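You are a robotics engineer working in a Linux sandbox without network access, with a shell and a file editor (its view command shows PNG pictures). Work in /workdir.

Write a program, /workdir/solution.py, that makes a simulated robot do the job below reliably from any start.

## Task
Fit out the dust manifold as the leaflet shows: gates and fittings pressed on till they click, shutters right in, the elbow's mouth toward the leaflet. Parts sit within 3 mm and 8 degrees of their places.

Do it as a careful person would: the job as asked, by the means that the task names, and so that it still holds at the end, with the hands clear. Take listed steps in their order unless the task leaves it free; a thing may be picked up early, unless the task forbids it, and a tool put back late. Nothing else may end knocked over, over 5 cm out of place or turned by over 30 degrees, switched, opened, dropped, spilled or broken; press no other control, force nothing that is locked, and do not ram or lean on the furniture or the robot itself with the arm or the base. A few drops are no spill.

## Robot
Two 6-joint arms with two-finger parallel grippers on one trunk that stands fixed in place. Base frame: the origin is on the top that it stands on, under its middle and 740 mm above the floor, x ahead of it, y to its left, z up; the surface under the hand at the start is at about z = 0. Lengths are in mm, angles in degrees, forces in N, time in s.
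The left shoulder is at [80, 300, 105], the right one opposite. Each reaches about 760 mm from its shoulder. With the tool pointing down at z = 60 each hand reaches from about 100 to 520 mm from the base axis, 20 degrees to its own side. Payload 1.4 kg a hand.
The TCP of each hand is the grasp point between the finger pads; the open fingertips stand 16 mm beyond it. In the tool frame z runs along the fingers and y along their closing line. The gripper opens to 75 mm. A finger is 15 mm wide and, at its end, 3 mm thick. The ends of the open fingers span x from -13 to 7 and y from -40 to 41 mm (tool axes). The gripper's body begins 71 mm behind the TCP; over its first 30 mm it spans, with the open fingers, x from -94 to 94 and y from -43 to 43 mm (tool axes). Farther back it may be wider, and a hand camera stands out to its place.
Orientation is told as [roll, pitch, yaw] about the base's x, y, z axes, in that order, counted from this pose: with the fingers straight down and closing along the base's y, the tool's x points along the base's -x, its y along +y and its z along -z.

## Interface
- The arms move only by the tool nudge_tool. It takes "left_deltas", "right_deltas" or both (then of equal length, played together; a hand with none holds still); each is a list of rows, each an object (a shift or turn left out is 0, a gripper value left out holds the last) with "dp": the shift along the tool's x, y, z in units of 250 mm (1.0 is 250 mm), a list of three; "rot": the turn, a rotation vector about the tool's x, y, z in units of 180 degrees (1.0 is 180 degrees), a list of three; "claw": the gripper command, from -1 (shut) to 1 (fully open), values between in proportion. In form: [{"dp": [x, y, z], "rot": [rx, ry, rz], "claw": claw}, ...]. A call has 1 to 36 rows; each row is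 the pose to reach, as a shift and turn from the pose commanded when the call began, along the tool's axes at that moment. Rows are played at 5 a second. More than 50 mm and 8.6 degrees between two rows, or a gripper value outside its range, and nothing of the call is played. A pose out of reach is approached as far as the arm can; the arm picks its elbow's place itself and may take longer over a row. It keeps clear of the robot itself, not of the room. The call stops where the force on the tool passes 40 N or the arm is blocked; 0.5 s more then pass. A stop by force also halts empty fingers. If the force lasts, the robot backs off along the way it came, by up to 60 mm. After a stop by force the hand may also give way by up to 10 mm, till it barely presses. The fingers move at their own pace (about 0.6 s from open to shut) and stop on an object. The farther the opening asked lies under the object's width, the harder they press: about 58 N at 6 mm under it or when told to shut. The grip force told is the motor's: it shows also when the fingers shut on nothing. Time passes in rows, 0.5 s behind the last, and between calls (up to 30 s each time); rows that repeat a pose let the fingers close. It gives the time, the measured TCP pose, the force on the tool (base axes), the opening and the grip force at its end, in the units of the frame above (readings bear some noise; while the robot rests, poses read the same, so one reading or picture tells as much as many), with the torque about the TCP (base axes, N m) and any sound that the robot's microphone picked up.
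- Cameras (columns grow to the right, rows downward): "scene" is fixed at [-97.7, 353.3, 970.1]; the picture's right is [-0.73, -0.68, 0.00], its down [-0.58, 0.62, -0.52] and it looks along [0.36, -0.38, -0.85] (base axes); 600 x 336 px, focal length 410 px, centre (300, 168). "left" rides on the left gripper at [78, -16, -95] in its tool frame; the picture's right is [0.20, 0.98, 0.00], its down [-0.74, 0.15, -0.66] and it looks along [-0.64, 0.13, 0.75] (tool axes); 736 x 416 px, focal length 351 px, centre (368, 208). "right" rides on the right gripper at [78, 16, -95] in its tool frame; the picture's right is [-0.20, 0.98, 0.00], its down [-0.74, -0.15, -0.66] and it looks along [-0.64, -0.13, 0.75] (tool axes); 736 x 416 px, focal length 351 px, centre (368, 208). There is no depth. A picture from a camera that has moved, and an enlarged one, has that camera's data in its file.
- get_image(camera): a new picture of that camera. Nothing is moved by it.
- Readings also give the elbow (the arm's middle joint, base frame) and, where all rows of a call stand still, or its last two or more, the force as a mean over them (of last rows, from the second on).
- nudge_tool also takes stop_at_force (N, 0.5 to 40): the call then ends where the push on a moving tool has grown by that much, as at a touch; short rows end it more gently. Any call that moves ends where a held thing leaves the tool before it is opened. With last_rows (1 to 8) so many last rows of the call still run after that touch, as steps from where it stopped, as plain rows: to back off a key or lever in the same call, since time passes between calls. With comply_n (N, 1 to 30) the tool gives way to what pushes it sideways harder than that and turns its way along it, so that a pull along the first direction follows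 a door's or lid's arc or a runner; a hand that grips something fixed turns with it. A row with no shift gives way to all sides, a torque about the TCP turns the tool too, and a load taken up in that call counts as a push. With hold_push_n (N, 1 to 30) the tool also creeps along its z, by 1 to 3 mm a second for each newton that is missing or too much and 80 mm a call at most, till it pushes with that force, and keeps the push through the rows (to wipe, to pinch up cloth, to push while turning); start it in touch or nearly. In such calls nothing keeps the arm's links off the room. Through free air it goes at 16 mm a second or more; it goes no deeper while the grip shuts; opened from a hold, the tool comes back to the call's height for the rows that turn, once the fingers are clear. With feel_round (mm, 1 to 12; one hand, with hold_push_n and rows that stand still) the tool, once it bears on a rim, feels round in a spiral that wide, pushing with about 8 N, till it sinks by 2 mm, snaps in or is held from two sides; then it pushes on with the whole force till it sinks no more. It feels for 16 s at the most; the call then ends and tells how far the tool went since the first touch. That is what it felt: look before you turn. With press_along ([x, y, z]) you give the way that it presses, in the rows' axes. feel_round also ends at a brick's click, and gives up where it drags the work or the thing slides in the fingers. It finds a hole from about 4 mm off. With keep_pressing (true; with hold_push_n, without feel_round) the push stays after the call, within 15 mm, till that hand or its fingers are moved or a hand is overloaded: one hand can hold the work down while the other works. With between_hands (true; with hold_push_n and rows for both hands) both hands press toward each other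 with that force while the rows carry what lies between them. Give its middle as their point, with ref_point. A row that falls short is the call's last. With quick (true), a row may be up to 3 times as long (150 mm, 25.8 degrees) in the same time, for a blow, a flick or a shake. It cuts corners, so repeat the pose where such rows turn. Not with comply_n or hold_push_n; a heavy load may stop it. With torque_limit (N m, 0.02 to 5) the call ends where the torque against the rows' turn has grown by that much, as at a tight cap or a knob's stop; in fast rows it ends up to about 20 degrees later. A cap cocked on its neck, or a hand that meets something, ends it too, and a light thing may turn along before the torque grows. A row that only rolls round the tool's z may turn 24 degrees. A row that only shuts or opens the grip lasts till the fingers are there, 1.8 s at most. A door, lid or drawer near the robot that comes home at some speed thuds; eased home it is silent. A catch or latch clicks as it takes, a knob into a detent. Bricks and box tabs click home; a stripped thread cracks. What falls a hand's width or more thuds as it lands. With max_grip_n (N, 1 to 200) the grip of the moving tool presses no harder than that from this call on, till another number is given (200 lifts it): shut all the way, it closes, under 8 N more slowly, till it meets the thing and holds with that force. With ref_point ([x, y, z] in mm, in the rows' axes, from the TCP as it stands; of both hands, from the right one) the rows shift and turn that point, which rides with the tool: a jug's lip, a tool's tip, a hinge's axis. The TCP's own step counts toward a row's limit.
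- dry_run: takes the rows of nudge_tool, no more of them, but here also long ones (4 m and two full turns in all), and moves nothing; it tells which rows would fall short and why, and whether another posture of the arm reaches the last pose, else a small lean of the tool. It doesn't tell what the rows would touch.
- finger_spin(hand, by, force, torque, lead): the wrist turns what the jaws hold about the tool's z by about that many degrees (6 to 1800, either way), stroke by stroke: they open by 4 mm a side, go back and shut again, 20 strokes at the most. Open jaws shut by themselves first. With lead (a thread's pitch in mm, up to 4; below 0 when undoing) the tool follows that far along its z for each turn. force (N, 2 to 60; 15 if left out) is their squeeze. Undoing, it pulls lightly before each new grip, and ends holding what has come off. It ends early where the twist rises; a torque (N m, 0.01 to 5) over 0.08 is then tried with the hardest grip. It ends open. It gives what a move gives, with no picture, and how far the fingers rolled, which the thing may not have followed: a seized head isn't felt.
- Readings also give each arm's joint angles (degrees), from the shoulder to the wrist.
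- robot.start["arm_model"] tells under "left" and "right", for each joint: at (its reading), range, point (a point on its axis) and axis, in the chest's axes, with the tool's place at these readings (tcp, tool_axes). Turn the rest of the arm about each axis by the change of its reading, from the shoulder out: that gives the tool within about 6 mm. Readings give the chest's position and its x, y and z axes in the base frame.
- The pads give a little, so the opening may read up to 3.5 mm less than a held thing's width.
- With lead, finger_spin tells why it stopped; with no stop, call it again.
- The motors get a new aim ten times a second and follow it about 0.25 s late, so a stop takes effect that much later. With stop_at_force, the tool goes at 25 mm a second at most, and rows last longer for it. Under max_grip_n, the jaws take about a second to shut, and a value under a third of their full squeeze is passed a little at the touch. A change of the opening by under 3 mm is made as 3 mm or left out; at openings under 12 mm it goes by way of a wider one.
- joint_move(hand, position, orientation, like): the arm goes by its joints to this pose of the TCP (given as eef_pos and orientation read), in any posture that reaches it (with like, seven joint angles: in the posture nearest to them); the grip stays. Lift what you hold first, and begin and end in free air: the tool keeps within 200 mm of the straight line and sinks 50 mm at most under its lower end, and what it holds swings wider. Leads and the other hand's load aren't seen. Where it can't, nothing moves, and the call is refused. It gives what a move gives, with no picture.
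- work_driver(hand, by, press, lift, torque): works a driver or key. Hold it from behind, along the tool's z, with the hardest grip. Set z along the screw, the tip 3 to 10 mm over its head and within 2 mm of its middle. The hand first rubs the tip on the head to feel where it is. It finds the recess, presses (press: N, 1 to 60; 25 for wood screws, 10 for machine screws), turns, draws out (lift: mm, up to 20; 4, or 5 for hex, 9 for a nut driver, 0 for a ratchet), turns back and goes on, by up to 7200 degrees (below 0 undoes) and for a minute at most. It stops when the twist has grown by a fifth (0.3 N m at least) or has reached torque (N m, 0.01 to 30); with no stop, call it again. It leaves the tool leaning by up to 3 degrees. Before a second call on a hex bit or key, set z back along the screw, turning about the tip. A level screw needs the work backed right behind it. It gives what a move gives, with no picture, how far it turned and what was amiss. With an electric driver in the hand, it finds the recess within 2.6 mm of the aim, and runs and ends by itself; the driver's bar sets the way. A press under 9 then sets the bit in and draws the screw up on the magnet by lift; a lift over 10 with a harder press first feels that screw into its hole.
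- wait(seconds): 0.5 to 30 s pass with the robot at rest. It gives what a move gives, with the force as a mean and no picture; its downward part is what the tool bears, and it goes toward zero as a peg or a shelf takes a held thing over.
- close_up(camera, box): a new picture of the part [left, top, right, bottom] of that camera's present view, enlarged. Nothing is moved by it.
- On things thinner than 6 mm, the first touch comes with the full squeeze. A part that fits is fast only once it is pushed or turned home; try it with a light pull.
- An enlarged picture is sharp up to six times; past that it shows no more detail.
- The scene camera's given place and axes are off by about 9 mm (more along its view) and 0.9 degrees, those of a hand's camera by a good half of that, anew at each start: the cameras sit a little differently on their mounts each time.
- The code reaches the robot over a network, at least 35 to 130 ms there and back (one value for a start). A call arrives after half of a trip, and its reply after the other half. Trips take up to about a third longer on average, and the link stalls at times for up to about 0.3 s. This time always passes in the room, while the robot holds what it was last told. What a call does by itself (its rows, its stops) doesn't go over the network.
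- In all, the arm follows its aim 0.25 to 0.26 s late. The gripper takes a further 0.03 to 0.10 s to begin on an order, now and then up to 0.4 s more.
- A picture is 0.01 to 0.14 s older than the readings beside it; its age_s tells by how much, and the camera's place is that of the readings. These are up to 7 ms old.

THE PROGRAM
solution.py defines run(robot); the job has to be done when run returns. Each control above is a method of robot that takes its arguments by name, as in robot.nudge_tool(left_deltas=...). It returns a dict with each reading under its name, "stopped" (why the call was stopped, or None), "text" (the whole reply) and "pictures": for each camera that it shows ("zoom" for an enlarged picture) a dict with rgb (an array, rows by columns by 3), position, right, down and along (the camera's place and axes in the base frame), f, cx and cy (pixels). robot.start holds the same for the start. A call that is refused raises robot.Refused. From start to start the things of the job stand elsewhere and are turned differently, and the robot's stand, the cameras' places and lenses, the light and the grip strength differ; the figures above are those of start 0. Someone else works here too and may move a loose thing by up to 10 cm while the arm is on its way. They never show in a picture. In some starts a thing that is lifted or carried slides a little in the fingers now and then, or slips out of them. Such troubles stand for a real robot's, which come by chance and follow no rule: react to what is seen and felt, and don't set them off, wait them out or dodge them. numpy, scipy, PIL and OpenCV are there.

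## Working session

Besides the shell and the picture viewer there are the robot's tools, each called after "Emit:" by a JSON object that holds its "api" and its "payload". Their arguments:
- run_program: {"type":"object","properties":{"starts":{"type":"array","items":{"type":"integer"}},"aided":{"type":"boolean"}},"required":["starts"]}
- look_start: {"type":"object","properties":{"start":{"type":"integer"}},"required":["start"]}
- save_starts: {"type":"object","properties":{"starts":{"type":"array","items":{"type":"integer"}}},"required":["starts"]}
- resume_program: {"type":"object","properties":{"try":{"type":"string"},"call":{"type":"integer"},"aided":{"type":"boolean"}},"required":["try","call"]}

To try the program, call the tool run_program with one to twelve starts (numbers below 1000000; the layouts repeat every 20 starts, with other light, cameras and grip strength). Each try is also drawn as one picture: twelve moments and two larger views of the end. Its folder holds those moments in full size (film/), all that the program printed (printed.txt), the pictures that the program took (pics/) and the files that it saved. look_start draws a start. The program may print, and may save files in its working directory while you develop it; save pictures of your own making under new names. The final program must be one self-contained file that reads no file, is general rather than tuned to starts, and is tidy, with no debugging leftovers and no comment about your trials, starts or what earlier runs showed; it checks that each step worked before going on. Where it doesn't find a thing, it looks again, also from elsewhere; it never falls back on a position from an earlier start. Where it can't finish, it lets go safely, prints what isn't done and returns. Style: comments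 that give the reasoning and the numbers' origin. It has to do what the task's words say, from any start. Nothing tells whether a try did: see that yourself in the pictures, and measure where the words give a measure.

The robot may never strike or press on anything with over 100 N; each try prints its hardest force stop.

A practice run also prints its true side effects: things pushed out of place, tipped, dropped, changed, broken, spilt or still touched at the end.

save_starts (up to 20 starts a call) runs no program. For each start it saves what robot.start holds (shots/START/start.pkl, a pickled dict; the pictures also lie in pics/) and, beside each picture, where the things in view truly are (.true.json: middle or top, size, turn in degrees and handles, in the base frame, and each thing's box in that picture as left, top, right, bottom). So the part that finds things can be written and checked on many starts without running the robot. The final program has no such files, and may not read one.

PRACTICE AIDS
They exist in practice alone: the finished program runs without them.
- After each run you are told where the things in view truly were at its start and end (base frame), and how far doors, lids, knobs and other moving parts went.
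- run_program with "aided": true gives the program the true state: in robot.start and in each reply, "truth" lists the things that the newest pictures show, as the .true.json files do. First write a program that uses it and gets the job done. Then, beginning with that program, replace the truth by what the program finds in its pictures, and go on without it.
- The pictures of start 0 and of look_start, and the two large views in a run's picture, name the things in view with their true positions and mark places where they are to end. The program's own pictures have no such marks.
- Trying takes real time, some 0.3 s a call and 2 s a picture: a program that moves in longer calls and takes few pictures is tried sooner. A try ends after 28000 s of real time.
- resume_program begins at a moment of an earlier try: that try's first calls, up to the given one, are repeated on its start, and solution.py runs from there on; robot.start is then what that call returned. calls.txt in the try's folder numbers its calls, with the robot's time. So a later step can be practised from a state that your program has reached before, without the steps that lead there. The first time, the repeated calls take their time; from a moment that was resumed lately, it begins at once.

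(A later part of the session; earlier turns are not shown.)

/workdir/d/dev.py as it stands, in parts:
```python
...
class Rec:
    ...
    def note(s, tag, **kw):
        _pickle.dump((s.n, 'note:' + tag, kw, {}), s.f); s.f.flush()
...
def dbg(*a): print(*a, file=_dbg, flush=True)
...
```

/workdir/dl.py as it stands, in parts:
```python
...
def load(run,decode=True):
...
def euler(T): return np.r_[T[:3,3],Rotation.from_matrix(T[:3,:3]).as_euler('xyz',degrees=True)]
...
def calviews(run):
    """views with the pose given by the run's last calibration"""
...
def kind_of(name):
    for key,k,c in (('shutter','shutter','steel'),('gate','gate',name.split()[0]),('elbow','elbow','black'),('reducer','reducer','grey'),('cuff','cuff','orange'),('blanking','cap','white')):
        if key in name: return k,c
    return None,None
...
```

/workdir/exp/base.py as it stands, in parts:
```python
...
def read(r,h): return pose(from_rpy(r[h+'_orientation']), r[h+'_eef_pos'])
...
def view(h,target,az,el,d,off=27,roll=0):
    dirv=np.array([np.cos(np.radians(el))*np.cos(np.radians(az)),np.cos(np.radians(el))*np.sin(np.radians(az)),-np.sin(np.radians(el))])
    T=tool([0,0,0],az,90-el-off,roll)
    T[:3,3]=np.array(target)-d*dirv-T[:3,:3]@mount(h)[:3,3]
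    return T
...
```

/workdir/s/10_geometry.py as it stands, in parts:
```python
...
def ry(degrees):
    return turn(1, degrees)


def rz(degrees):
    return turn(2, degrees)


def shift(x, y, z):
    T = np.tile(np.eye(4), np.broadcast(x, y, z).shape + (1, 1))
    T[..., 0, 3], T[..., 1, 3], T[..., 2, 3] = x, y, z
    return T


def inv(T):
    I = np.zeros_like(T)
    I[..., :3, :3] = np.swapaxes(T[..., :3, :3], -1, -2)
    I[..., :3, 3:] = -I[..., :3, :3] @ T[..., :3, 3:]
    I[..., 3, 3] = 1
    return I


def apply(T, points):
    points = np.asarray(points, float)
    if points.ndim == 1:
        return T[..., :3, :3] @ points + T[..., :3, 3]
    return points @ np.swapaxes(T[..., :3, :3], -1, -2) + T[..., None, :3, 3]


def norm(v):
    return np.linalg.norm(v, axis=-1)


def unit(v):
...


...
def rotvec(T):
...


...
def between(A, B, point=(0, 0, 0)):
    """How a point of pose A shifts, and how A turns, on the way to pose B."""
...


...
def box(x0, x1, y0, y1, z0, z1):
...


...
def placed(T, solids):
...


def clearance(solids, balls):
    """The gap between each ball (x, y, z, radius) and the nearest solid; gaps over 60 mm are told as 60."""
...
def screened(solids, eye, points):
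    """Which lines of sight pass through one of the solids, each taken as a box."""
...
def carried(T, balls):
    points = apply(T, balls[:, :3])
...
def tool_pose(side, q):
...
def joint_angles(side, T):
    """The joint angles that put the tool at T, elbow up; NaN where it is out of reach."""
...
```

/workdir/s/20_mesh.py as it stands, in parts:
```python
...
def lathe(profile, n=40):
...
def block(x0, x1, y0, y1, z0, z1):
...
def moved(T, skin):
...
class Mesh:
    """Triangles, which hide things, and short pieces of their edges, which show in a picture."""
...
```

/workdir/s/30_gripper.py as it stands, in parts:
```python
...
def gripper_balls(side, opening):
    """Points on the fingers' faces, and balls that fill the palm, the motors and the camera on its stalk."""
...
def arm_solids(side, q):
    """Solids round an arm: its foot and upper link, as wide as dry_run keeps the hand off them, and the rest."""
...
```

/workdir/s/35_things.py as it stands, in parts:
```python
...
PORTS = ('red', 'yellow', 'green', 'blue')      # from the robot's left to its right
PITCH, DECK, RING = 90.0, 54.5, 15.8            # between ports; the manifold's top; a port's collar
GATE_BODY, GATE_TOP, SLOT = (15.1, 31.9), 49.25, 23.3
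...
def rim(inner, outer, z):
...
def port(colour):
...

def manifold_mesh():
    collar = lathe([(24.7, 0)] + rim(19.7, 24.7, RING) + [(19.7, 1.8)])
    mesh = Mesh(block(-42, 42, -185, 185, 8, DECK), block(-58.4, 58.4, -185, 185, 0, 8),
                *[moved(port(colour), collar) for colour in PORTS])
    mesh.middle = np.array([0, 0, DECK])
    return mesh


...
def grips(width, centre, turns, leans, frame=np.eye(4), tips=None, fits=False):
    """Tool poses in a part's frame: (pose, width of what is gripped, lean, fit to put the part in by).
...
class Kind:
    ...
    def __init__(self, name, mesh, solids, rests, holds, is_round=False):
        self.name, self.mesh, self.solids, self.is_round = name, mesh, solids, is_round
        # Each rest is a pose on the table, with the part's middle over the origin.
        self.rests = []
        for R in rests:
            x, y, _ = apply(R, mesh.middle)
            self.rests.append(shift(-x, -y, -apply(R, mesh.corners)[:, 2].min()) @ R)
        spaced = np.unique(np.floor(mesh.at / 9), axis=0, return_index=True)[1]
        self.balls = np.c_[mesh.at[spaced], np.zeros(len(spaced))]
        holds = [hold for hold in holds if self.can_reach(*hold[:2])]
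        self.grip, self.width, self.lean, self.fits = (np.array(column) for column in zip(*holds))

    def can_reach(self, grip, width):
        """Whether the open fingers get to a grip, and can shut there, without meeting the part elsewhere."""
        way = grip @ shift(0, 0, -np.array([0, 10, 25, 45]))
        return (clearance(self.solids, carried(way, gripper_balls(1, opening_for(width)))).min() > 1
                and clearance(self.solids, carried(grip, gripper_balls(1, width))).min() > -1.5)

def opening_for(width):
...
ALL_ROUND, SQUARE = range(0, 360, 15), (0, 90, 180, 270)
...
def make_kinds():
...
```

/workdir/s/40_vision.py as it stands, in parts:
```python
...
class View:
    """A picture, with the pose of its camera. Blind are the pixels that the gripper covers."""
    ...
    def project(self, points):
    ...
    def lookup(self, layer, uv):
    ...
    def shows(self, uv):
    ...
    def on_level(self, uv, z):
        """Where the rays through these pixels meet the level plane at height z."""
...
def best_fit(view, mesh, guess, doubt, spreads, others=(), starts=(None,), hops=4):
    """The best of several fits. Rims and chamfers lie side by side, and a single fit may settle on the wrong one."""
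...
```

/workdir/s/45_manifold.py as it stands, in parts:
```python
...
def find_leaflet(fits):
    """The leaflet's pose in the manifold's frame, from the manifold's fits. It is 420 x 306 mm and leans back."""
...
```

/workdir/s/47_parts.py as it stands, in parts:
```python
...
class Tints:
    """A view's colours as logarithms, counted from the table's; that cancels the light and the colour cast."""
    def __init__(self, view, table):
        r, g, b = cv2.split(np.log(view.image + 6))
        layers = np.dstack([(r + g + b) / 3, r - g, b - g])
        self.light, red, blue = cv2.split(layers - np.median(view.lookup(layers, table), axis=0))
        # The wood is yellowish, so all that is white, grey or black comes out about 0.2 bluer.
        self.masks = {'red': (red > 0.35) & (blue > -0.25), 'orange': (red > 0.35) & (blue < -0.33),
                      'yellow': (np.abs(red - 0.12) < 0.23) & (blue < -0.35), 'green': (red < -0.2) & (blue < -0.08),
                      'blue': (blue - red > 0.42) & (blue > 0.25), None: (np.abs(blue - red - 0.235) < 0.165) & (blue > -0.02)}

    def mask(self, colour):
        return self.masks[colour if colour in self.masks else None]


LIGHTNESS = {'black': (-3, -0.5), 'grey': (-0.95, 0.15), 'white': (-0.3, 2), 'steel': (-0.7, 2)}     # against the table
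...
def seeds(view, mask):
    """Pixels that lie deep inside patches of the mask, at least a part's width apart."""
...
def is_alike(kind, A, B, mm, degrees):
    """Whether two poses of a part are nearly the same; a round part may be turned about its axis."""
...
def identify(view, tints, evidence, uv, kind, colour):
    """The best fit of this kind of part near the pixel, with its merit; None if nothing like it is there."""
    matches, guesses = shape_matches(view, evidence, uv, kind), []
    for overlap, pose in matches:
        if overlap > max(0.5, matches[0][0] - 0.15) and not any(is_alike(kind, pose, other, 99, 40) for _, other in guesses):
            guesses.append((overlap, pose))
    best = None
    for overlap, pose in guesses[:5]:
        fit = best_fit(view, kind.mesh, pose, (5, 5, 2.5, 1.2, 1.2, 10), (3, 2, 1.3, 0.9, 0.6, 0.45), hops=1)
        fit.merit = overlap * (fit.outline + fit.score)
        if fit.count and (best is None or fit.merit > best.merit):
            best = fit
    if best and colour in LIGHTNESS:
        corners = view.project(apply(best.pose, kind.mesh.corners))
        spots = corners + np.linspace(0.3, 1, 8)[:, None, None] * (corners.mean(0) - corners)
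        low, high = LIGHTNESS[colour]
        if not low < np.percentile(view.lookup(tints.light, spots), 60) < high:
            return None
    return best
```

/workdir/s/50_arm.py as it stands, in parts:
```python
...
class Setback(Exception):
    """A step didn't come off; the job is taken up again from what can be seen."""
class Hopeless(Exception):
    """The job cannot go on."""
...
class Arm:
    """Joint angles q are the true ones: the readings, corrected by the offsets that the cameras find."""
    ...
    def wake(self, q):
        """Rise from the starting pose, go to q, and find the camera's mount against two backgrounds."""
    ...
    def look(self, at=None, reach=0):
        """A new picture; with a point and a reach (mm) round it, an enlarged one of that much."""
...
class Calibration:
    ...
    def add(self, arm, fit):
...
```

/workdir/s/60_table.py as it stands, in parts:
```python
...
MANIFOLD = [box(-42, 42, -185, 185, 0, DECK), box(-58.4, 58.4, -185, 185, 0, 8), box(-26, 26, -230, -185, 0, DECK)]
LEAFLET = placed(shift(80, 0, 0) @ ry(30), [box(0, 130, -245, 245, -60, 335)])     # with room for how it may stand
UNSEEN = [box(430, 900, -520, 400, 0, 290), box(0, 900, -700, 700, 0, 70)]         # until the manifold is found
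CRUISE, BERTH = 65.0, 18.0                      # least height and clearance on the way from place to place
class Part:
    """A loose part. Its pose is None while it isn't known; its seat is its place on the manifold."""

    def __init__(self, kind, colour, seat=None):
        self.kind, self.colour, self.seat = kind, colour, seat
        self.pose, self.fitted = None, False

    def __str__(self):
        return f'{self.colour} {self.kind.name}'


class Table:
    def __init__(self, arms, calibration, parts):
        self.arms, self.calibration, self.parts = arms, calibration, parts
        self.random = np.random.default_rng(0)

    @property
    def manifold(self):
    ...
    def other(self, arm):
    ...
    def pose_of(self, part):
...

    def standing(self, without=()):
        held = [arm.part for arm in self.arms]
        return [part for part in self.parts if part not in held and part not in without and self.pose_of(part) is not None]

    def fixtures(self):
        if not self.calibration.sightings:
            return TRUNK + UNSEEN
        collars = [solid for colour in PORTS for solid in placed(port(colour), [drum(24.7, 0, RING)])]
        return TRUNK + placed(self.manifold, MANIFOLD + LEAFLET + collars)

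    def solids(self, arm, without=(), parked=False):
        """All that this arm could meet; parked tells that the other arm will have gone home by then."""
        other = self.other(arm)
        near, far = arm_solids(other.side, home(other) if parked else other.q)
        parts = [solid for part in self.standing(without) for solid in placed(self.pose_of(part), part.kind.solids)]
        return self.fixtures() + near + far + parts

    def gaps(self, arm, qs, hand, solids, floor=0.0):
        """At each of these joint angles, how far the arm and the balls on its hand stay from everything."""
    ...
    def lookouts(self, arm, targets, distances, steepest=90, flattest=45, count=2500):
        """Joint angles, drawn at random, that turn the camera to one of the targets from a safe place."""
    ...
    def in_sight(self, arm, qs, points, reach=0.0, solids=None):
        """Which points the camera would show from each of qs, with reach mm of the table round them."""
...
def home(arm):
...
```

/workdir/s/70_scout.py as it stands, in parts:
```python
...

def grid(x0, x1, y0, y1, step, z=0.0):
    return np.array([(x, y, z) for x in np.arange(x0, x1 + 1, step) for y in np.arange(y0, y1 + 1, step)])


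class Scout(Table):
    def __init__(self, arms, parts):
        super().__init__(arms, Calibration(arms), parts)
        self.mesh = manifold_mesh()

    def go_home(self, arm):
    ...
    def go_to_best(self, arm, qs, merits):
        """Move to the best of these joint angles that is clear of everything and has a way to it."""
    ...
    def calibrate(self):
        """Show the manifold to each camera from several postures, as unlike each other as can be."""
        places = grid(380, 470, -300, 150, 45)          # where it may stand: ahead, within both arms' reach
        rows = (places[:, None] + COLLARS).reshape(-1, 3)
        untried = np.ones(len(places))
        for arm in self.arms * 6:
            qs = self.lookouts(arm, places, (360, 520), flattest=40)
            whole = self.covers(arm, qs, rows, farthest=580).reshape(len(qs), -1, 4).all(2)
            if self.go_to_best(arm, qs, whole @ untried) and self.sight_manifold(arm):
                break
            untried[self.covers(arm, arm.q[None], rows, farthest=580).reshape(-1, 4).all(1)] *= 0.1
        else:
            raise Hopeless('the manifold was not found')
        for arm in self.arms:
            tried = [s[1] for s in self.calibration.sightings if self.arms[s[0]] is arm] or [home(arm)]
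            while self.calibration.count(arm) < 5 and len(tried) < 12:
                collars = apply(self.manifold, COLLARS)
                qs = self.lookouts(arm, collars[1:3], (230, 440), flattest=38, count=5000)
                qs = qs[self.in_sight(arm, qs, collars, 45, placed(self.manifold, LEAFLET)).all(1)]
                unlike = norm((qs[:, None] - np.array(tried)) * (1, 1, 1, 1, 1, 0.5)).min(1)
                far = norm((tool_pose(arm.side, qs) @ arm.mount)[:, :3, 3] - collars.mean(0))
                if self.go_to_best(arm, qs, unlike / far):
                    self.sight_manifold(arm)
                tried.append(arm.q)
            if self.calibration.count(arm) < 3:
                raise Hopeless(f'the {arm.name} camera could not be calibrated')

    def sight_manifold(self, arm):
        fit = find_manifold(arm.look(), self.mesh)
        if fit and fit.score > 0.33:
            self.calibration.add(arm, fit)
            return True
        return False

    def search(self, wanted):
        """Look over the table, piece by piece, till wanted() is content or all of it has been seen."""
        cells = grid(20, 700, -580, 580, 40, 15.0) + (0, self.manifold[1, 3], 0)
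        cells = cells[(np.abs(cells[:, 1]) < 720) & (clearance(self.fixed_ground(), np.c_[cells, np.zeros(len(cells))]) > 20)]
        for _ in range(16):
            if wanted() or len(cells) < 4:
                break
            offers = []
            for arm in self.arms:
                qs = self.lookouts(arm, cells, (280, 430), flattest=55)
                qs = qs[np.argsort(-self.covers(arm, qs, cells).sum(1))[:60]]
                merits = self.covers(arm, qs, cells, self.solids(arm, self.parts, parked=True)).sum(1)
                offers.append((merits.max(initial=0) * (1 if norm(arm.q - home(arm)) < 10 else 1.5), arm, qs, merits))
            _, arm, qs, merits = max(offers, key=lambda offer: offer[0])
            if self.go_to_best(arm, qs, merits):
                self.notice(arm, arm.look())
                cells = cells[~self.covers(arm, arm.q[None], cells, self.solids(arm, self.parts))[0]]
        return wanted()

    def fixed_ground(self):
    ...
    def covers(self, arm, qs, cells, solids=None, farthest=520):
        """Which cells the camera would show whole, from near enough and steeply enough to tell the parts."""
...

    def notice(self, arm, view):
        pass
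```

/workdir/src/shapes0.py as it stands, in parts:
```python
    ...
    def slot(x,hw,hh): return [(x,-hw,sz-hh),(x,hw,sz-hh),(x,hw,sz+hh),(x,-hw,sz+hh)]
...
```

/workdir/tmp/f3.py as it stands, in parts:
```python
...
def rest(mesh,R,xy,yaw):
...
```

View /workdir/tmp/m.png

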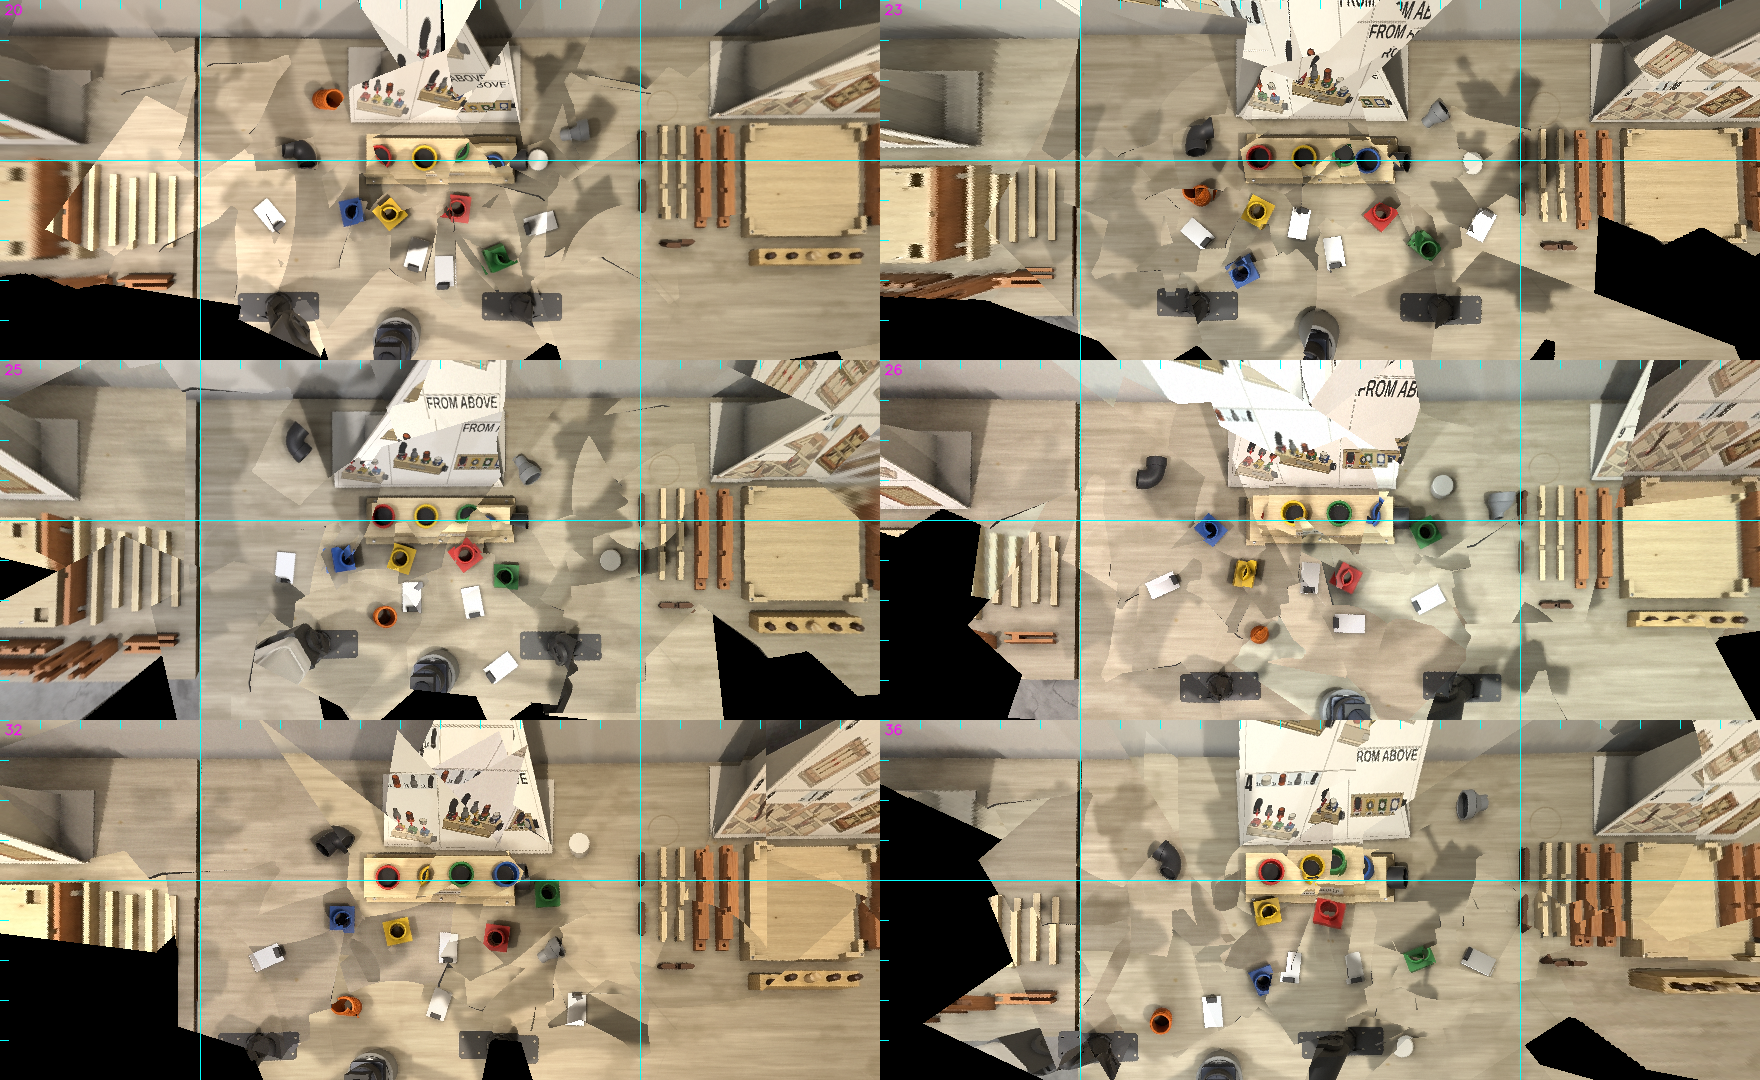

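```bash
cd /workdir && python3 - <<'EOF'
p='s/60_table.py';s=open(p).read()
s=s.replace('''LEAFLET = placed(shift(80, 0, 0) @ ry(30), [box(0, 130, -245, 245, -60, 335)])     # with room for how it may stand
''','''LEAFLET = [box(-3, 150, -214, 214, -80, 310)]
ANY_LEAFLET = placed(shift(72, 0, 0) @ ry(30), [box(0, 130, -285, 285, -60, 335)])      # until it is found
# Round the manifold's part of the bench: the wall, and other people's work to the right and to the left.
SURROUNDINGS = [box(300, 400, -1200, 1200, 0, 900), box(-240, 110, -1200, -495, 0, 22), box(-330, 300, -1200, -665, 0, 300),
                box(-330, 300, 630, 1200, 0, 30), box(-330, 300, 820, 1200, 0, 300)]
''')
s=s.replace('''    """A loose part. Its pose is None while it isn't known; its seat is its place on the manifold."""

    def __init__(self, kind, colour, seat=None):
        self.kind, self.colour, self.seat = kind, colour, seat
        self.pose, self.fitted = None, False
''','''    """A part of the job. Its pose is None while it isn't known; its seat is its place on the manifold."""

    def __init__(self, kind, colour, seat=None):
        self.kind, self.colour, self.seat, self.fitted = kind, colour, seat, False
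        self.forget()

    def forget(self):
        self.pose, self.merit = None, 0.0           # the merit tells how well the pictures bear out the pose
        self.facing_known = self.kind.name != 'gate'
''')
s=s.replace('''        self.random = np.random.default_rng(0)

    @property''','''        self.leaflet, self.random = ANY_LEAFLET, np.random.default_rng(0)

    @property''')
s=s.replace("MANIFOLD + LEAFLET + collars)","MANIFOLD + collars + self.leaflet + SURROUNDINGS)")
s=s.replace('''    def standing(self, without=()):
        held = [arm.part for arm in self.arms]
        return [part for part in self.parts if part not in held and part not in without and self.pose_of(part) is not None]
''','''    def loose(self):
        return [part for part in self.parts if not part.fitted and all(arm.part is not part for arm in self.arms)]

    def standing(self, without=()):
        there = [part for part in self.parts if part.fitted] + [part for part in self.loose() if part.pose is not None]
        return [part for part in there if part not in without]
''')
open(p,'w').write(s)

p='s/47_parts.py';s=open(p).read()
s=s.replace('''        self.masks = {'red': (red > 0.35) & (blue > -0.25), 'orange': (red > 0.35) & (blue < -0.33),
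                      'yellow': (np.abs(red - 0.12) < 0.23) & (blue < -0.35), 'green': (red < -0.2) & (blue < -0.08),
                      'blue': (blue - red > 0.42) & (blue > 0.25), None: (np.abs(blue - red - 0.235) < 0.165) & (blue > -0.02)}

    def mask(self, colour):
        return self.masks[colour if colour in self.masks else None]
''','''        plain = (np.abs(blue - red - 0.235) < 0.165) & (blue > -0.02)
        self.masks = {'red': (red > 0.35) & (blue > -0.25), 'orange': (red > 0.35) & (blue < -0.33),
                      'yellow': (np.abs(red - 0.12) < 0.23) & (blue < -0.35), 'green': (red < -0.2) & (blue < -0.08),
                      'blue': (blue - red > 0.42) & (blue > 0.25), 'white': plain, 'steel': plain, 'grey': plain,
                      'black': (plain & (self.light < -0.3)) | ((np.hypot(red, blue) < 0.3) & (self.light < -0.8))}
''')
s=s.replace('''    best = None
    for overlap, pose in guesses[:5]:
        fit = best_fit(view, kind.mesh, pose, (5, 5, 2.5, 1.2, 1.2, 10), (3, 2, 1.3, 0.9, 0.6, 0.45), hops=1)
        fit.merit = overlap * (fit.outline + fit.score)
        if fit.count and (best is None or fit.merit > best.merit):
            best = fit
    if best and colour in LIGHTNESS:
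        corners = view.project(apply(best.pose, kind.mesh.corners))
        spots = corners + np.linspace(0.3, 1, 8)[:, None, None] * (corners.mean(0) - corners)
        low, high = LIGHTNESS[colour]
        if not low < np.percentile(view.lookup(tints.light, spots), 60) < high:
            return None
    return best
''','''    best, (darkest, lightest) = None, LIGHTNESS.get(colour, (-9, 9))
    for overlap, pose in guesses[:5]:
        corners = view.project(apply(pose, kind.mesh.corners))
        spots = corners + np.linspace(0.3, 1, 8)[:, None, None] * (corners.mean(0) - corners)
        if darkest < np.percentile(view.lookup(tints.light, spots), 60) < lightest:
            fit = best_fit(view, kind.mesh, pose, (5, 5, 2.5, 1.2, 1.2, 10), (3, 2, 1.3, 0.9, 0.6, 0.45), hops=1)
            fit.merit = overlap * (fit.outline + fit.score)
            if fit.count and (best is None or fit.merit > best.merit):
                best = fit
    return best
''')
open(p,'w').write(s)

p='s/70_scout.py';s=open(p).read()
s=s.replace("self.mesh = manifold_mesh()","self.mesh, self.sightings = manifold_mesh(), []")
s=s.replace("placed(self.manifold, LEAFLET)","placed(self.manifold, self.leaflet)")
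s=s.replace('''                raise Hopeless(f'the {arm.name} camera could not be calibrated')
''','''                raise Hopeless(f'the {arm.name} camera could not be calibrated')
        self.leaflet = placed(find_leaflet(self.sightings), LEAFLET)
''')
s=s.replace('''            self.calibration.add(arm, fit)
''','''            self.calibration.add(arm, fit)
            self.sightings.append(fit)
''')
s=s.replace('''        cells = grid(20, 700, -580, 580, 40, 15.0) + (0, self.manifold[1, 3], 0)
        cells = cells[(np.abs(cells[:, 1]) < 720) & (clearance(self.fixed_ground(), np.c_[cells, np.zeros(len(cells))]) > 20)]
''','''        cells = apply(self.manifold, grid(-480, 240, -480, 560, 40, 15.0))
        cells = cells[clearance(self.fixed_ground(), np.c_[cells, np.zeros(len(cells))]) > 20]
''')
s=s[:s.index("    def notice(self, arm, view):")]
s+='''    def sight_parts(self, arm, view):
        """The loose parts that a picture shows, as (kind, colour, fit), the surest first."""
        loose, eye = self.loose(), view.pose[:3, 3]
        uv = np.dstack(np.meshgrid(*(np.arange(2.0, size, 4) for size in view.size)))
        ground = view.on_level(uv.reshape(-1, 2), 10).reshape(uv.shape[:2] + (3,))
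        free = view.shows(uv) & (norm(ground - eye) < 640) & (eye[2] > 0.3 * norm(ground - eye))
        free[free] = ~screened(self.solids(arm, loose) + arm_solids(arm.side, arm.q)[0], eye, ground[free])
        if free.sum() < 400:
            return []
        tints, found = Tints(view, uv[free]), []
        free = cv2.resize(free.astype(np.uint8), view.size.tolist(), interpolation=cv2.INTER_NEAREST) & (view.blind == 0)
        for colour, kind in {part.colour: part.kind for part in loose}.items():
            evidence = (2 * tints.masks[colour].astype(np.float32) - 1) * free
            for seed in seeds(view, evidence > 0):
                fit = identify(view, tints, evidence, seed, kind, colour)
                if fit and fit.merit > LEAST_MERIT:
                    found.append((kind, colour, fit))
        kept = []
        for kind, colour, fit in sorted(found, key=lambda sight: -sight[2].merit):
            if all(norm(apply(fit.pose, kind.mesh.middle) - apply(f.pose, k.mesh.middle)) > 38 for k, _, f in kept):
                kept.append((kind, colour, fit))
        return kept


'''
s=s.replace('''def grid(''','''LEAST_MERIT = 0.3


def grid(''')
open(p,'w').write(s)
EOF
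cat >> dl.py <<'EOF'
class FakeArm(Arm):
    def __init__(s,side): s.side=side;s.name='left' if side>0 else 'right';s.offset=np.zeros(6);s.part=s.grip=None;s.opening=2.;s.bare=home(s)
def all_parts(K): return [Part(K['gate'],c) for c in PORTS]+[Part(K['shutter'],'steel') for c in PORTS]+[Part(K[k],c) for k,c in (('elbow','black'),('reducer','grey'),('cuff','orange'),('cap','white'))]
def fake_scout(run,K):
    L=load(run,False);cal=[e[2] for e in L if e[1]=='note:calib'][-1];V=calviews(run)
    arms=[FakeArm(1),FakeArm(-1)]
    for k,a in enumerate(arms): a.mount=cal['mounts'][k];a.offset=cal['values'][9*k:9*k+6];a.lens=View(dict(f=V[0].f,cx=368,cy=208,rgb=np.zeros((416,736,3),np.uint8)),np.eye(4))
    S=Scout(arms,all_parts(K));S.calibration.values=cal['values'];S.calibration.sightings=[(0,)]*5+[(1,)]*5
    class F: pass
    fits=[]
    for v in V:
        if v.phase=='cal': f=F();f.view=v;f.pose=v.manifold;fits.append(f)
    S.leaflet=placed(find_leaflet(fits[:10]),LEAFLET)
    return S,V
def pose_arms(S,v):
    a=S.arms[int(v.side<0)];a.bare=v.info['bare'];a.opening=v.info['opening'];o=S.other(a);o.bare=home(o)-o.offset;return a
EOF
cat > tmp/t25.py <<'EOF'
exec(open('/workdir/dl.py').read())
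K=make_kinds();out=[]
for run in sys.argv[2:]:
    S,V=fake_scout('012_start'+run,K)
    for v in V:
        a=pose_arms(S,v);t=time.time();F=S.sight_parts(a,v);dt=time.time()-t
        for k,c,f in F:
            mid=apply(f.pose,k.mesh.middle);near=min(v.things,key=lambda t:norm(mid-t['centre']));d=norm(mid-near['centre'])
            ok=kind_of(near['name'])==(k.name,c) and d<60
            out.append(dict(run=run,n=v.n,k=k.name,c=c,merit=f.merit,ok=ok,near=near['name'],d=d,pose=f.pose,dt=dt,far=norm(mid-v.pose[:3,3]),phase=v.phase,count=f.count))
pickle.dump(out,open(f'tmp/det{sys.argv[1]}.pkl','wb'))
EOF
cat > tmp/t26.py <<'EOF'
exec(open('/workdir/dl.py').read())
D=sum((pickle.load(open(f'/workdir/tmp/det{i}.pkl','rb')) for i in (0,1)),[])
print('time',np.percentile([d['dt'] for d in D],[50,90,100]))
for k in ('gate','shutter','elbow','reducer','cuff','cap'):
    T=[d['merit'] for d in D if d['k']==k and d['ok']];F=sorted([(round(d['merit'],2),d['run'],d['n'],d['near'][:12],int(d['d'])) for d in D if d['k']==k and not d['ok']])[::-1]
    print(k,len(T),np.percentile(T,[0,10,25,50,90]),'false',len(F),F[:6])
for run in sorted({d['run'] for d in D}):
    print(run,{c:[round(float(d['merit']),2) for d in D if d['run']==run and d['c']==c and d['ok']] for c in ('black','grey','orange','white')})
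EOF
export OMP_NUM_THREADS=1 OPENBLAS_NUM_THREADS=1; (python3 tmp/t25.py 0 20 21 22 23 24 & python3 tmp/t25.py 1 25 26 28 32 36; wait); python3 tmp/t26.py
```

```text
time [1.46 2.15 3.2 ]
gate 301 [0.31 0.61 0.75 0.93 1.1 ] false 0 []
shutter 204 [0.31 0.55 0.67 0.85 1.12] false 5 [(np.float64(0.46), '23', 106, 'forked post', 125), (np.float64(0.35), '36', 75, 'blanking cap', 102), (np.float64(0.35), '26', 99, 'forked post', 154), (np.float64(0.33), '24', 21, 'grey reducer', 27), (np.float64(0.33), '21', 77, 'forked post', 152)]
elbow 74 [0.3  0.47 0.63 0.88 1.11] false 0 []
reducer 62 [0.38 0.48 0.54 0.66 0.85] false 9 [(np.float64(0.78), '36', 78, 'grey reducer', 60), (np.float64(0.6), '28', 40, 'black elbow', 16), (np.float64(0.45), '25', 56, 'blanking cap', 28), (np.float64(0.38), '23', 43, 'black elbow', 29), (np.float64(0.34), '23', 21, 'blanking cap', 38), (np.float64(0.32), '26', 92, 'black elbow', 10)]
cuff 42 [0.38 0.65 0.77 1.01 1.2 ] false 0 []
cap 46 [0.45 0.51 0.65 0.81 1.03] false 0 []
20 {'black': [0.93, 0.35, 0.5, 1.1, 0.88, 0.53, 0.88], 'grey': [0.75, 0.61, 0.64, 0.71, 0.57, 0.8, 0.75, 0.8, 0.54], 'orange': [0.76, 0.55, 1.01, 1.14, 1.04], 'white': [0.58, 0.69, 0.69, 0.61, 0.51, 0.7]}
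21 {'black': [0.36, 0.88, 0.79, 0.71, 0.44, 0.74, 1.03, 0.6, 1.2, 1.07], 'grey': [0.51, 0.58, 0.42, 0.97], 'orange': [0.82, 0.78, 1.18, 1.22], 'white': [0.81, 0.62]}
22 {'black': [0.46, 0.71, 0.74, 1.01, 0.99, 0.87, 0.78, 1.05], 'grey': [0.6, 0.71, 0.52, 0.39, 0.47, 0.69, 0.78, 0.6], 'orange': [0.77, 1.28, 1.28], 'white': [1.03, 0.77, 1.04, 0.93, 0.88, 1.05, 0.91, 0.97]}
23 {'black': [0.98, 0.79, 1.07, 0.92, 0.99], 'grey': [0.55, 0.44, 0.51, 0.55, 0.91, 0.71, 0.73, 0.72], 'orange': [0.96, 0.38, 0.67, 0.59, 1.21, 1.27, 0.74], 'white': [0.5, 0.8, 0.51, 0.81, 1.06]}
24 {'black': [1.11, 0.52, 0.73, 1.02, 1.12, 0.49, 0.6, 1.02, 0.62], 'grey': [0.67, 0.64, 0.7, 0.87, 0.38, 0.72], 'orange': [0.96, 0.51, 0.97, 1.08, 0.84, 1.04], 'white': [0.83, 1.08, 1.03, 0.9, 0.97]}
25 {'black': [0.48, 0.4, 0.3, 0.79, 0.94, 0.98], 'grey': [0.69, 0.53, 0.38, 0.79, 0.57, 0.73, 0.66, 0.54, 0.73, 0.51], 'orange': [0.99, 1.0, 1.14, 1.03, 0.65], 'white': [0.71, 1.08]}
26 {'black': [1.03, 0.96, 1.14], 'grey': [0.6, 0.49, 0.71, 0.78], 'orange': [0.65, 1.09, 1.03], 'white': [0.64, 0.7, 0.81, 0.94, 0.75, 0.81]}
28 {'black': [1.19, 0.69, 0.32, 0.98, 0.89, 0.73, 1.19], 'grey': [0.67, 0.59, 0.89, 0.85, 0.98, 0.84], 'orange': [0.99, 1.13, 1.09], 'white': [0.84, 0.92, 0.5]}
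32 {'black': [0.88, 0.96, 0.79, 0.81, 0.69, 0.58, 0.87, 1.0, 0.38, 0.81, 0.48, 1.11, 0.89, 0.89, 0.99], 'grey': [0.67, 0.6, 0.54, 0.74, 0.55, 0.96], 'orange': [1.18, 1.11], 'white': [0.64, 0.45, 0.45, 0.48, 0.91, 0.9]}
36 {'black': [1.1, 0.91, 0.6, 1.12], 'grey': [0.48], 'orange': [0.7, 0.92, 1.11, 1.06], 'white': [0.9, 0.98, 0.77]}
```

```bash
cd /workdir && python3 - <<'EOF'
p='s/70_scout.py';s=open(p).read()
s=s.replace('''LEAST_MERIT = 0.3
''','''LEAST_MERIT, SURE_MERIT = 0.4, 0.62     # wood and shadows reach about 0.4, parts in plain view 0.6 to 1.2
''')
s=s.rstrip('\n')+'''

    def notice(self, arm, view):
        """Bring the loose parts' poses up to date with a picture. Tells which parts it showed."""
        seen, strangers = [], []
        for kind, colour, fit in self.sight_parts(arm, view):
            same = [part for part in self.loose() if part.colour == colour and part not in seen and part.pose is not None
                    and norm(between(part.pose, fit.pose, kind.mesh.middle)[:3]) < 30]
            if same:
                self.revise(same[0], fit)
                seen.append(same[0])
            else:
                strangers.append((colour, fit))
        for part in self.standing(seen):
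            middle = apply(self.pose_of(part), part.kind.mesh.middle)
            if not part.fitted and self.covers(arm, arm.q[None], middle[None], self.solids(arm, [part]))[0, 0]:
                part.merit /= 2
                if part.merit < 0.25:
                    part.forget()
        for colour, fit in strangers:
            part = min((part for part in self.loose() if part.colour == colour and part not in seen),
                       key=lambda part: part.merit, default=None)
            if part and fit.merit > part.merit:
                part.forget()
                self.revise(part, fit)
                seen.append(part)
        return seen

    def revise(self, part, fit):
        """Take over a new fit of a part, unless it is a poor one that disagrees with a better."""
        pose = fit.pose
        if part.kind.name == 'gate' and part.pose is not None:
            pose = min(pose @ rz(np.array(SQUARE)), key=lambda P: norm(rotvec(P @ inv(part.pose))))
        alike = part.pose is not None and is_alike(part.kind, pose, part.pose, 15, 15)
        if alike or fit.merit > min(part.merit, SURE_MERIT):
            if not alike:
                part.forget()
            part.pose, part.merit = pose if part.facing_known else fit.pose, max(part.merit, fit.merit)

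    def inspect(self, part):
        """Look at a gate's sides, low and close, till one of them shows the slot."""
        for quarter in (0, 0, 90, 0, 90):
            middle, offers = apply(part.pose, part.kind.mesh.middle), []
            for arm in self.arms:
                qs = self.lookouts(arm, middle[None], (170, 420), steepest=55, flattest=22, count=6000)
                qs = qs[self.in_sight(arm, qs, middle[None], 45, self.solids(arm, [part], parked=True))[:, 0]]
                eyes = apply(inv(part.pose @ rz(quarter)), (tool_pose(arm.side, qs) @ arm.mount)[:, :3, 3]) - (0, 0, SLOT)
                merits = np.abs(unit(eyes)[:, 0]) - norm(eyes) / 1000
                offers.append((merits.max(initial=0), arm, qs, merits))
            for _, arm, qs, merits in sorted(offers, key=lambda offer: -offer[0]):
                if self.go_to_best(arm, qs, merits):
                    if part not in self.notice(arm, arm.look()):
                        raise Setback(f'the {part} is not where it was')
                    self.find_slot(part, arm.look(apply(part.pose, part.kind.mesh.middle), 50))
                    break
            if part.facing_known:
                return
        raise Setback(f'the slot of the {part} cannot be made out')

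    def find_slot(self, part, view):
        """Set a gate's pose so that its slot is at -x. That is one of its two shorter sides; the other is plain."""
        fits = [best_fit(view, part.kind.mesh, part.pose @ rz(a), (4, 4, 3, 1, 1, 5), (2, 1.3, 0.9, 0.6, 0.4), hops=1) for a in (0, 90)]
        pose = max(fits, key=lambda fit: fit.outline).pose
        if apply(inv(pose), view.pose[:3, 3])[0] > 0:
            pose = pose @ rz(180)
        lines = slot_lines(view, pose)
        dbg('slot', part, [round(f.outline, 2) for f in fits], lines, view.n)
        if lines is not None:
            part.pose, part.facing_known = pose if lines > 0.04 else pose @ rz(180), True


'''
open(p,'w').write(s)

p='s/47_parts.py';s=open(p).read()
s=s.rstrip('\n')+'''


def slot_lines(view, pose):
    """The contrast of level lines on a gate's side at -x, or None where the view doesn't show that side well."""
    z, y = np.meshgrid(np.arange(SLOT - 6, SLOT + 6, 0.25), np.arange(-20.0, 21))
    uv = view.project(apply(pose, np.c_[np.full(y.size, -30), y.ravel(), z.ravel()])).reshape(y.shape + (2,))
    shown = view.shows(uv).all(1)
    if shown.sum() < 15 or unit(apply(inv(pose), view.pose[:3, 3]) - (-30, 0, SLOT))[0] > -0.4:
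        return None
    profile = np.log(cv2.remap(view.image, uv[shown].astype(np.float32), None, cv2.INTER_LINEAR).max(2).mean(0) + 6)
    return np.ptp(profile - np.polyval(np.polyfit(z[0], profile, 1), z[0]))


'''
open(p,'w').write(s)

p='s/60_table.py';s=open(p).read()
s=s.replace('''    """A part of the job. Its pose is None while it isn't known; its seat is its place on the manifold."""

    def __init__(self, kind, colour, seat=None):
        self.kind, self.colour, self.seat, self.fitted = kind, colour, seat, False
        self.forget()
''','''    """A part of the job. Loose, it has a pose, or None while that isn't known; fitted, it has a seat on the manifold."""

    def __init__(self, kind, colour, ports):
        self.kind, self.colour, self.ports = kind, colour, ports        # the ports that it may go to
        self.port = self.seat = None
        self.forget()

    @property
    def fitted(self):
        return self.seat is not None
''')
open(p,'w').write(s)
p='s/45_manifold.py';s=open(p).read()
open(p,'w').write(s)
p='s/35_things.py';s=open(p).read()
s=s.replace('''def manifold_mesh():
    collar = lathe([(24.7, 0)] + rim(19.7, 24.7, RING) + [(19.7, 1.8)])
    mesh = Mesh(block(-42, 42, -185, 185, 8, DECK), block(-58.4, 58.4, -185, 185, 0, 8),
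                *[moved(port(colour), collar) for colour in PORTS])
''','''def collar_skin():
    return lathe([(24.7, 0)] + rim(19.7, 24.7, RING) + [(19.7, 1.8)])


def manifold_mesh():
    mesh = Mesh(block(-42, 42, -185, 185, 8, DECK), block(-58.4, 58.4, -185, 185, 0, 8),
                *[moved(port(colour), collar_skin()) for colour in PORTS])
''')
s=s.replace('''        self.grip, self.width, self.lean, self.fits = (np.array(column) for column in zip(*holds))
''','''        self.grip, self.width, self.lean, self.fits = (np.array(column) for column in zip(*holds))
        hands = np.array([carried(grip, gripper_balls(1, opening_for(width))) for grip, width, _, _ in holds])
        self.over_table = [((hands[..., :3] @ rest[2, :3]) + rest[2, 3] - hands[..., 3]).min(1) for rest in self.rests]

    def rest_of(self, pose):
        return int(np.argmax([rest[2, :3] @ pose[2, :3] for rest in self.rests]))
''')
open(p,'w').write(s)
EOF
sed -i "s/def all_parts(K).*/def all_parts(K): return sum(make_stages(K),[])/" dl.py
cat > s/80_plan.py <<'EOF'
# ---------------------------------------------------------------------------------------------
# Planning the grips. Few parts lie so that one arm can take them straight to their place: most are
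# first put down nearer, turned or stood up, and gripped anew, by either arm.

BACK, HOVER = 55.0, 32.0        # mm from which the fingers come at a part, and a part comes at its place
SHUTTER_IN = shift(-42, 0, SLOT - 2)            # a shutter's seat in its gate
SHUTTER_WAY = 64.0                              # from its tip at the slot's mouth to its seat


class Move:
    """One grip: the arm takes the part with it to the target, which is a port's seat or a pose on the table."""

    def __init__(self, part, arm, index, target, port_colour, cost):
        self.part, self.arm, self.index, self.target, self.port, self.cost = part, arm, index, target, port_colour, cost


class Planner(Scout):
    def gate_at(self, colour):
        return next(part for part in self.parts if part.kind.name == 'gate' and part.colour == colour)

    def seat_for(self, part, colour):
        """Where a part belongs at this port, in the manifold's frame."""
        gate = port(colour) @ shift(0, 0, RING - GATE_BODY[0])
        if part.kind.name == 'gate':
            return gate
        return self.gate_at(colour).seat @ SHUTTER_IN if part.kind.name == 'shutter' else gate @ shift(0, 0, GATE_BODY[1])

    def goals(self, part):
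        taken = [other.port for other in self.parts if other.kind is part.kind]
        turns = range(-90, 91, 15) if part.kind.is_round else [0]
        return [(colour, self.manifold @ self.seat_for(part, colour) @ rz(a)) for colour in part.ports if colour not in taken
                for a in turns]

    def free_poses(self, part, count=450):
        """Poses on the open table in front of the manifold, drawn at random, as (rest, pose)."""
        x, y, yaw = self.random.uniform((-330, -400, -180), (-115, 480, 180), (6 * count, 3)).T
        places = self.manifold @ shift(x, y, 0) @ rz(yaw)
        room = clearance(self.fixed_ground() + self.part_solids([part]), np.c_[places[:, :3, 3] + (0, 0, 15), np.full(len(x), 45)])
        places = places[(room > 22) & (places[:, 0, 3] > 150)][:count]
        return [(0, place @ part.kind.rests[0]) for place in places]

    def strain(self, arm, tools):
        """A cost for each tool pose: small in an easy posture, growing near the joints' stops, infinite beyond."""
        q = joint_angles(arm.side, tools)
        margin = arm.margin(q)
        twisted = np.nan_to_num(np.maximum(np.abs(q[..., 4]) - 35, 0) / 30 + np.maximum(np.abs(q[..., 5]) - 85, 0) / 40)
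        return np.where(margin > 3, 2.5 / np.maximum(margin - 1, 2) + twisted ** 2, np.inf)

    def grip_costs(self, kind, poses, allowed, leaving):
        """For each pose, arm and grip, the cost of the worst posture at the grip and at the ends of its straight ways."""
        tools = poses[:, None] @ kind.grip[allowed]
        costs = np.full((len(poses), 2, len(kind.grip)), np.inf)
        for k, arm in enumerate(self.arms):
            cost = self.strain(arm, tools)
            i, j = np.nonzero(np.isfinite(cost))
            for end in (tools[i, j] @ shift(0, 0, -BACK), shift(*leaving) @ tools[i, j]):
                cost[i, j] = np.maximum(cost[i, j], self.strain(arm, end))
            costs[:, k, allowed] = cost + 1
        return costs.reshape(len(poses), -1)

    def room_for(self, arm, part, pose, index, leaving, hosts=()):
        """The least clearance while the open hand comes at a grip, and while it takes the part away."""
        kind, tool = part.kind, pose @ part.kind.grip[index]
        solids = self.solids(arm, [part, *hosts], parked=True)
        empty = joint_angles(arm.side, tool @ shift(0, 0, -np.array([0, 12, 30, BACK])))
        laden = joint_angles(arm.side, shift(*np.outer(leaving, (0.5, 1))) @ tool)
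        hand = gripper_balls(arm.side, opening_for(kind.width[index]))
        return self.gaps(arm, np.r_[empty, laden], hand, solids, floor=-9).min()

    def plan(self, part, barred=()):
        """The first move of the cheapest series of up to four grips that takes a part to its place, or None."""
        kind, goals, stages = part.kind, self.goals(part), self.free_poses(part)
        count, up = len(kind.grip), (0, 0, HOVER)
        leaving = apply(self.manifold, (-SHUTTER_WAY - 15, 0, 0)) - self.manifold[:3, 3] if kind.name == 'shutter' else up
        poses = np.array([part.pose] + [pose for _, pose in stages + goals])
        last = 1 + len(stages)
        costs = np.r_[self.grip_costs(kind, poses[:1], kind.over_table[kind.rest_of(part.pose)] > 3, up),
                      self.grip_costs(kind, poses[1:last], kind.over_table[0] > 3, up),
                      self.grip_costs(kind, poses[last:], kind.fits, leaving)]
        costs[0, list(barred)] += 5
        checked = set()
        for _ in range(400):
            # onward[n][node, grip]: the cost from putting the part there with that grip, with n more grips to come.
            onward = [np.r_[np.full((last, 2 * count), np.inf), costs[last:]]]
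            for _ in range(3):
                further = (costs + onward[-1].min(0)).min(1, keepdims=True)
                further[0] = further[last:] = np.inf
                onward.append(costs + further)
            totals = [(costs[0] + each.min(0)).min() for each in onward]
            if not np.isfinite(min(totals)):
                return None
            node, series = 0, []
            for each in onward[int(np.argmin(totals))::-1]:
                grip = int(np.argmin(costs[node] + each.min(0)))
                series += [(node, grip), (int(np.argmin(each[:, grip])), grip)]
                node = series[-1][0]
            # Clearance is slow to reckon, so it is added only to the grips that come up as the best.
            fresh = [step for step in series if step not in checked]
            if not fresh:
                node, grip = series[1]
                colour = goals[node - last][0] if node >= last else None
                return Move(part, self.arms[grip // count], grip % count, poses[node], colour, min(totals))
            for node, grip in fresh:
                checked.add((node, grip))
                hosts = [other for other in self.parts if node >= last and other.port == goals[node - last][0]]
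                room = self.room_for(self.arms[grip // count], part, poses[node], grip % count, leaving if node >= last else up, hosts)
                costs[node, grip] += np.inf if room < 2.5 else 0 if node >= last else max(0, 14 - room) / 6
                if np.isinf(costs[node, grip]):
                    break
        return None


def make_stages(kinds):
    """The leaflet's steps, in their order: the gates, the shutters, and the fittings on the gates."""
    fittings = ('elbow', 'black'), ('reducer', 'grey'), ('cuff', 'orange'), ('cap', 'white')
    return [[Part(kinds['gate'], colour, [colour]) for colour in PORTS],
            [Part(kinds['shutter'], 'steel', PORTS) for _ in PORTS],
            [Part(kinds[name], colour, [where]) for (name, colour), where in zip(fittings, PORTS)]]


EOF
python3 - <<'EOF'
p='/workdir/s/60_table.py';s=open(p).read()
s=s.replace('''        parts = [solid for part in self.standing(without) for solid in placed(self.pose_of(part), part.kind.solids)]
        return self.fixtures() + near + far + parts
''','''        return self.fixtures() + near + far + self.part_solids(without)
''')
s=s.replace('''    def solids(self, arm,''','''    def part_solids(self, without=()):
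        return [solid for part in self.standing(without) for solid in placed(self.pose_of(part), part.kind.solids)]

    def solids(self, arm,''')
open(p,'w').write(s)
EOF
cat > d/survey.py <<'EOF'
def run(robot):
    robot = Rec(robot); t0 = _time.time()
    arms = [Arm(robot, n) for n in ('left', 'right')]
    for a in arms: a.wake(home(a))
    stages = make_stages(make_kinds())
    S = Planner(arms, sum(stages, []))
    S.calibrate()
    dbg('values', S.calibration.values, _time.time() - t0)
    robot.note('search')
    ok = S.search(lambda: all(p.merit > SURE_MERIT for p in S.parts))
    print('found', ok, [round(p.merit, 2) for p in S.parts])
    for p in stages[0]:
        try: S.inspect(p)
        except Setback as e: print(e)
    for a in arms: S.go_home(a)
    checkpoint(S, 'survey')
    print('done', robot.n, robot.t, _time.time() - t0, _time.process_time())
EOF
cat >> d/dev.py <<'EOF'
def state_of(S):
    return dict(n=S.arms[0].robot.n, values=S.calibration.values.copy(), mounts=S.calibration.mounts, sightings=list(S.calibration.sightings), leaflet=S.leaflet,
                arms=[{k: _pickle.loads(_pickle.dumps(v)) for k, v in vars(a).items() if k not in ('robot', 'part', 'lens')} | dict(held=a.part and S.parts.index(a.part), f=a.lens.f) for a in S.arms],
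                parts=[{k: v for k, v in vars(p).items() if k != 'kind'} for p in S.parts], random=S.random.bit_generator.state)
def checkpoint(S, tag):
    dbg(f'[{S.arms[0].robot.n}] checkpoint', tag)
    S.arms[0].robot.note('checkpoint', label=tag, state=state_of(S))
EOF
./build.sh dev survey
cat > tmp/t27.py <<'EOF'
exec(open('/workdir/dl.py').read())
K=make_kinds();print({k:(len(v.grip),[int((o>3).sum()) for o in v.over_table]) for k,v in K.items()})
S,V=fake_scout('012_start'+sys.argv[1],K)
for v in V:
    if v.phase=='search':
        a=pose_arms(S,v);a.mount=inv(a.tool)@v.pose;S.notice(a,v)
print([round(p.merit,2) for p in S.parts])
for a in S.arms: a.bare=home(a)-a.offset
for st in (S.parts[:4],S.parts[4:8],S.parts[8:]):
  for p in st:
    n=0
    while not p.fitted and n<5:
        t=time.time();m=S.plan(p);n+=1
        if m is None: print(p,'NO PLAN',euler(p.pose));break
        print(p,m.arm.name,'lean',p.kind.lean[m.index],'w',p.kind.width[m.index],euler(p.pose)[[0,1,5]].round(),'->',m.port,euler(m.target)[[0,1,5]].round(),round(m.cost,1),round(time.time()-t,1))
        if m.port: p.port,p.seat=m.port,S.seat_for(p,m.port)
        else: p.pose=m.target
EOF
export OMP_NUM_THREADS=1 OPENBLAS_NUM_THREADS=1; python3 tmp/t27.py 20
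```

```text
 1561 10654 82022 solution.py
{'gate': (175, [175]), 'shutter': (28, [28]), 'cap': (168, [168]), 'cuff': (168, [168]), 'reducer': (196, [176, 13]), 'elbow': (51, [15, 18, 18])}
[np.float64(0.87), np.float64(1.04), np.float64(0.96), np.float64(1.01), np.float64(0.96), np.float64(0.84), np.float64(1.34), np.float64(0.52), np.float64(0.88), np.float64(0.8), np.float64(1.14), np.float64(0.7)]Traceback (most recent call last):
  File "/workdir/tmp/t27.py", line 13, in <module>
    t=time.time();m=S.plan(p);n+=1
                    ^^^^^^
AttributeError: 'Scout' object has no attribute 'plan'
```

```bash
cd /workdir && sed -i 's/S=Scout(arms,all_parts(K))/S=Planner(arms,all_parts(K))/' dl.py && export OMP_NUM_THREADS=1 OPENBLAS_NUM_THREADS=1; python3 tmp/t27.py 20 | tail -n +3
```

```text
red gate left lean 37 w 56 [ 300. -150.   -8.] -> red [423.  29.  -1.] 2.2 0.1
yellow gate left lean 30 w 56 [ 291.   20. -140.] -> yellow [422. -61.  -1.] 2.7 0.1
green gate left lean 37 w 40 [ 178. -238.  112.] -> None [ 283. -138.  104.] 4.3 0.2
green gate right lean 30 w 56 [ 283. -138.  104.] -> green [ 421. -151.   -1.] 2.2 0.1
blue gate right lean 37 w 40 [ 299.  117. -169.] -> None [225. 110. 110.] 4.3 0.2
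blue gate right lean 30 w 56 [225. 110. 110.] -> blue [ 419. -241.   -1.] 2.1 0.2
steel shutter right lean 12 w 25.6 [154. -27. -17.] -> blue [ 377. -241.   -1.] 3.9 0.1
steel shutter right lean 12 w 25.6 [ 106. -112.    1.] -> green [ 379. -151.   -1.] 2.7 0.1
steel shutter left lean 30 w 25.6 [266. 300.  39.] -> red [381.  29.  -1.] 2.3 0.0
steel shutter right lean 30 w 25.6 [ 254. -316.  -74.] -> yellow [380. -61.  -1.] 2.3 0.0
black elbow NO PLAN [ 449.16  287.32   21.28  -98.67  -10.55 -176.69]
grey reducer right lean -62 w 28 [ 489. -470.  -83.] -> None [ 167. -167.  112.] 6.5 0.5
grey reducer left lean 37 w 49 [ 167. -167.  112.] -> yellow [422. -61.  89.] 2.4 0.3
orange cuff NO PLAN [578.29 186.03  -6.67   0.73  -0.13   0.91]
white cap right lean -25 w 49 [ 417. -353.    1.] -> blue [ 419. -241.  -16.] 3.4 0.6
```

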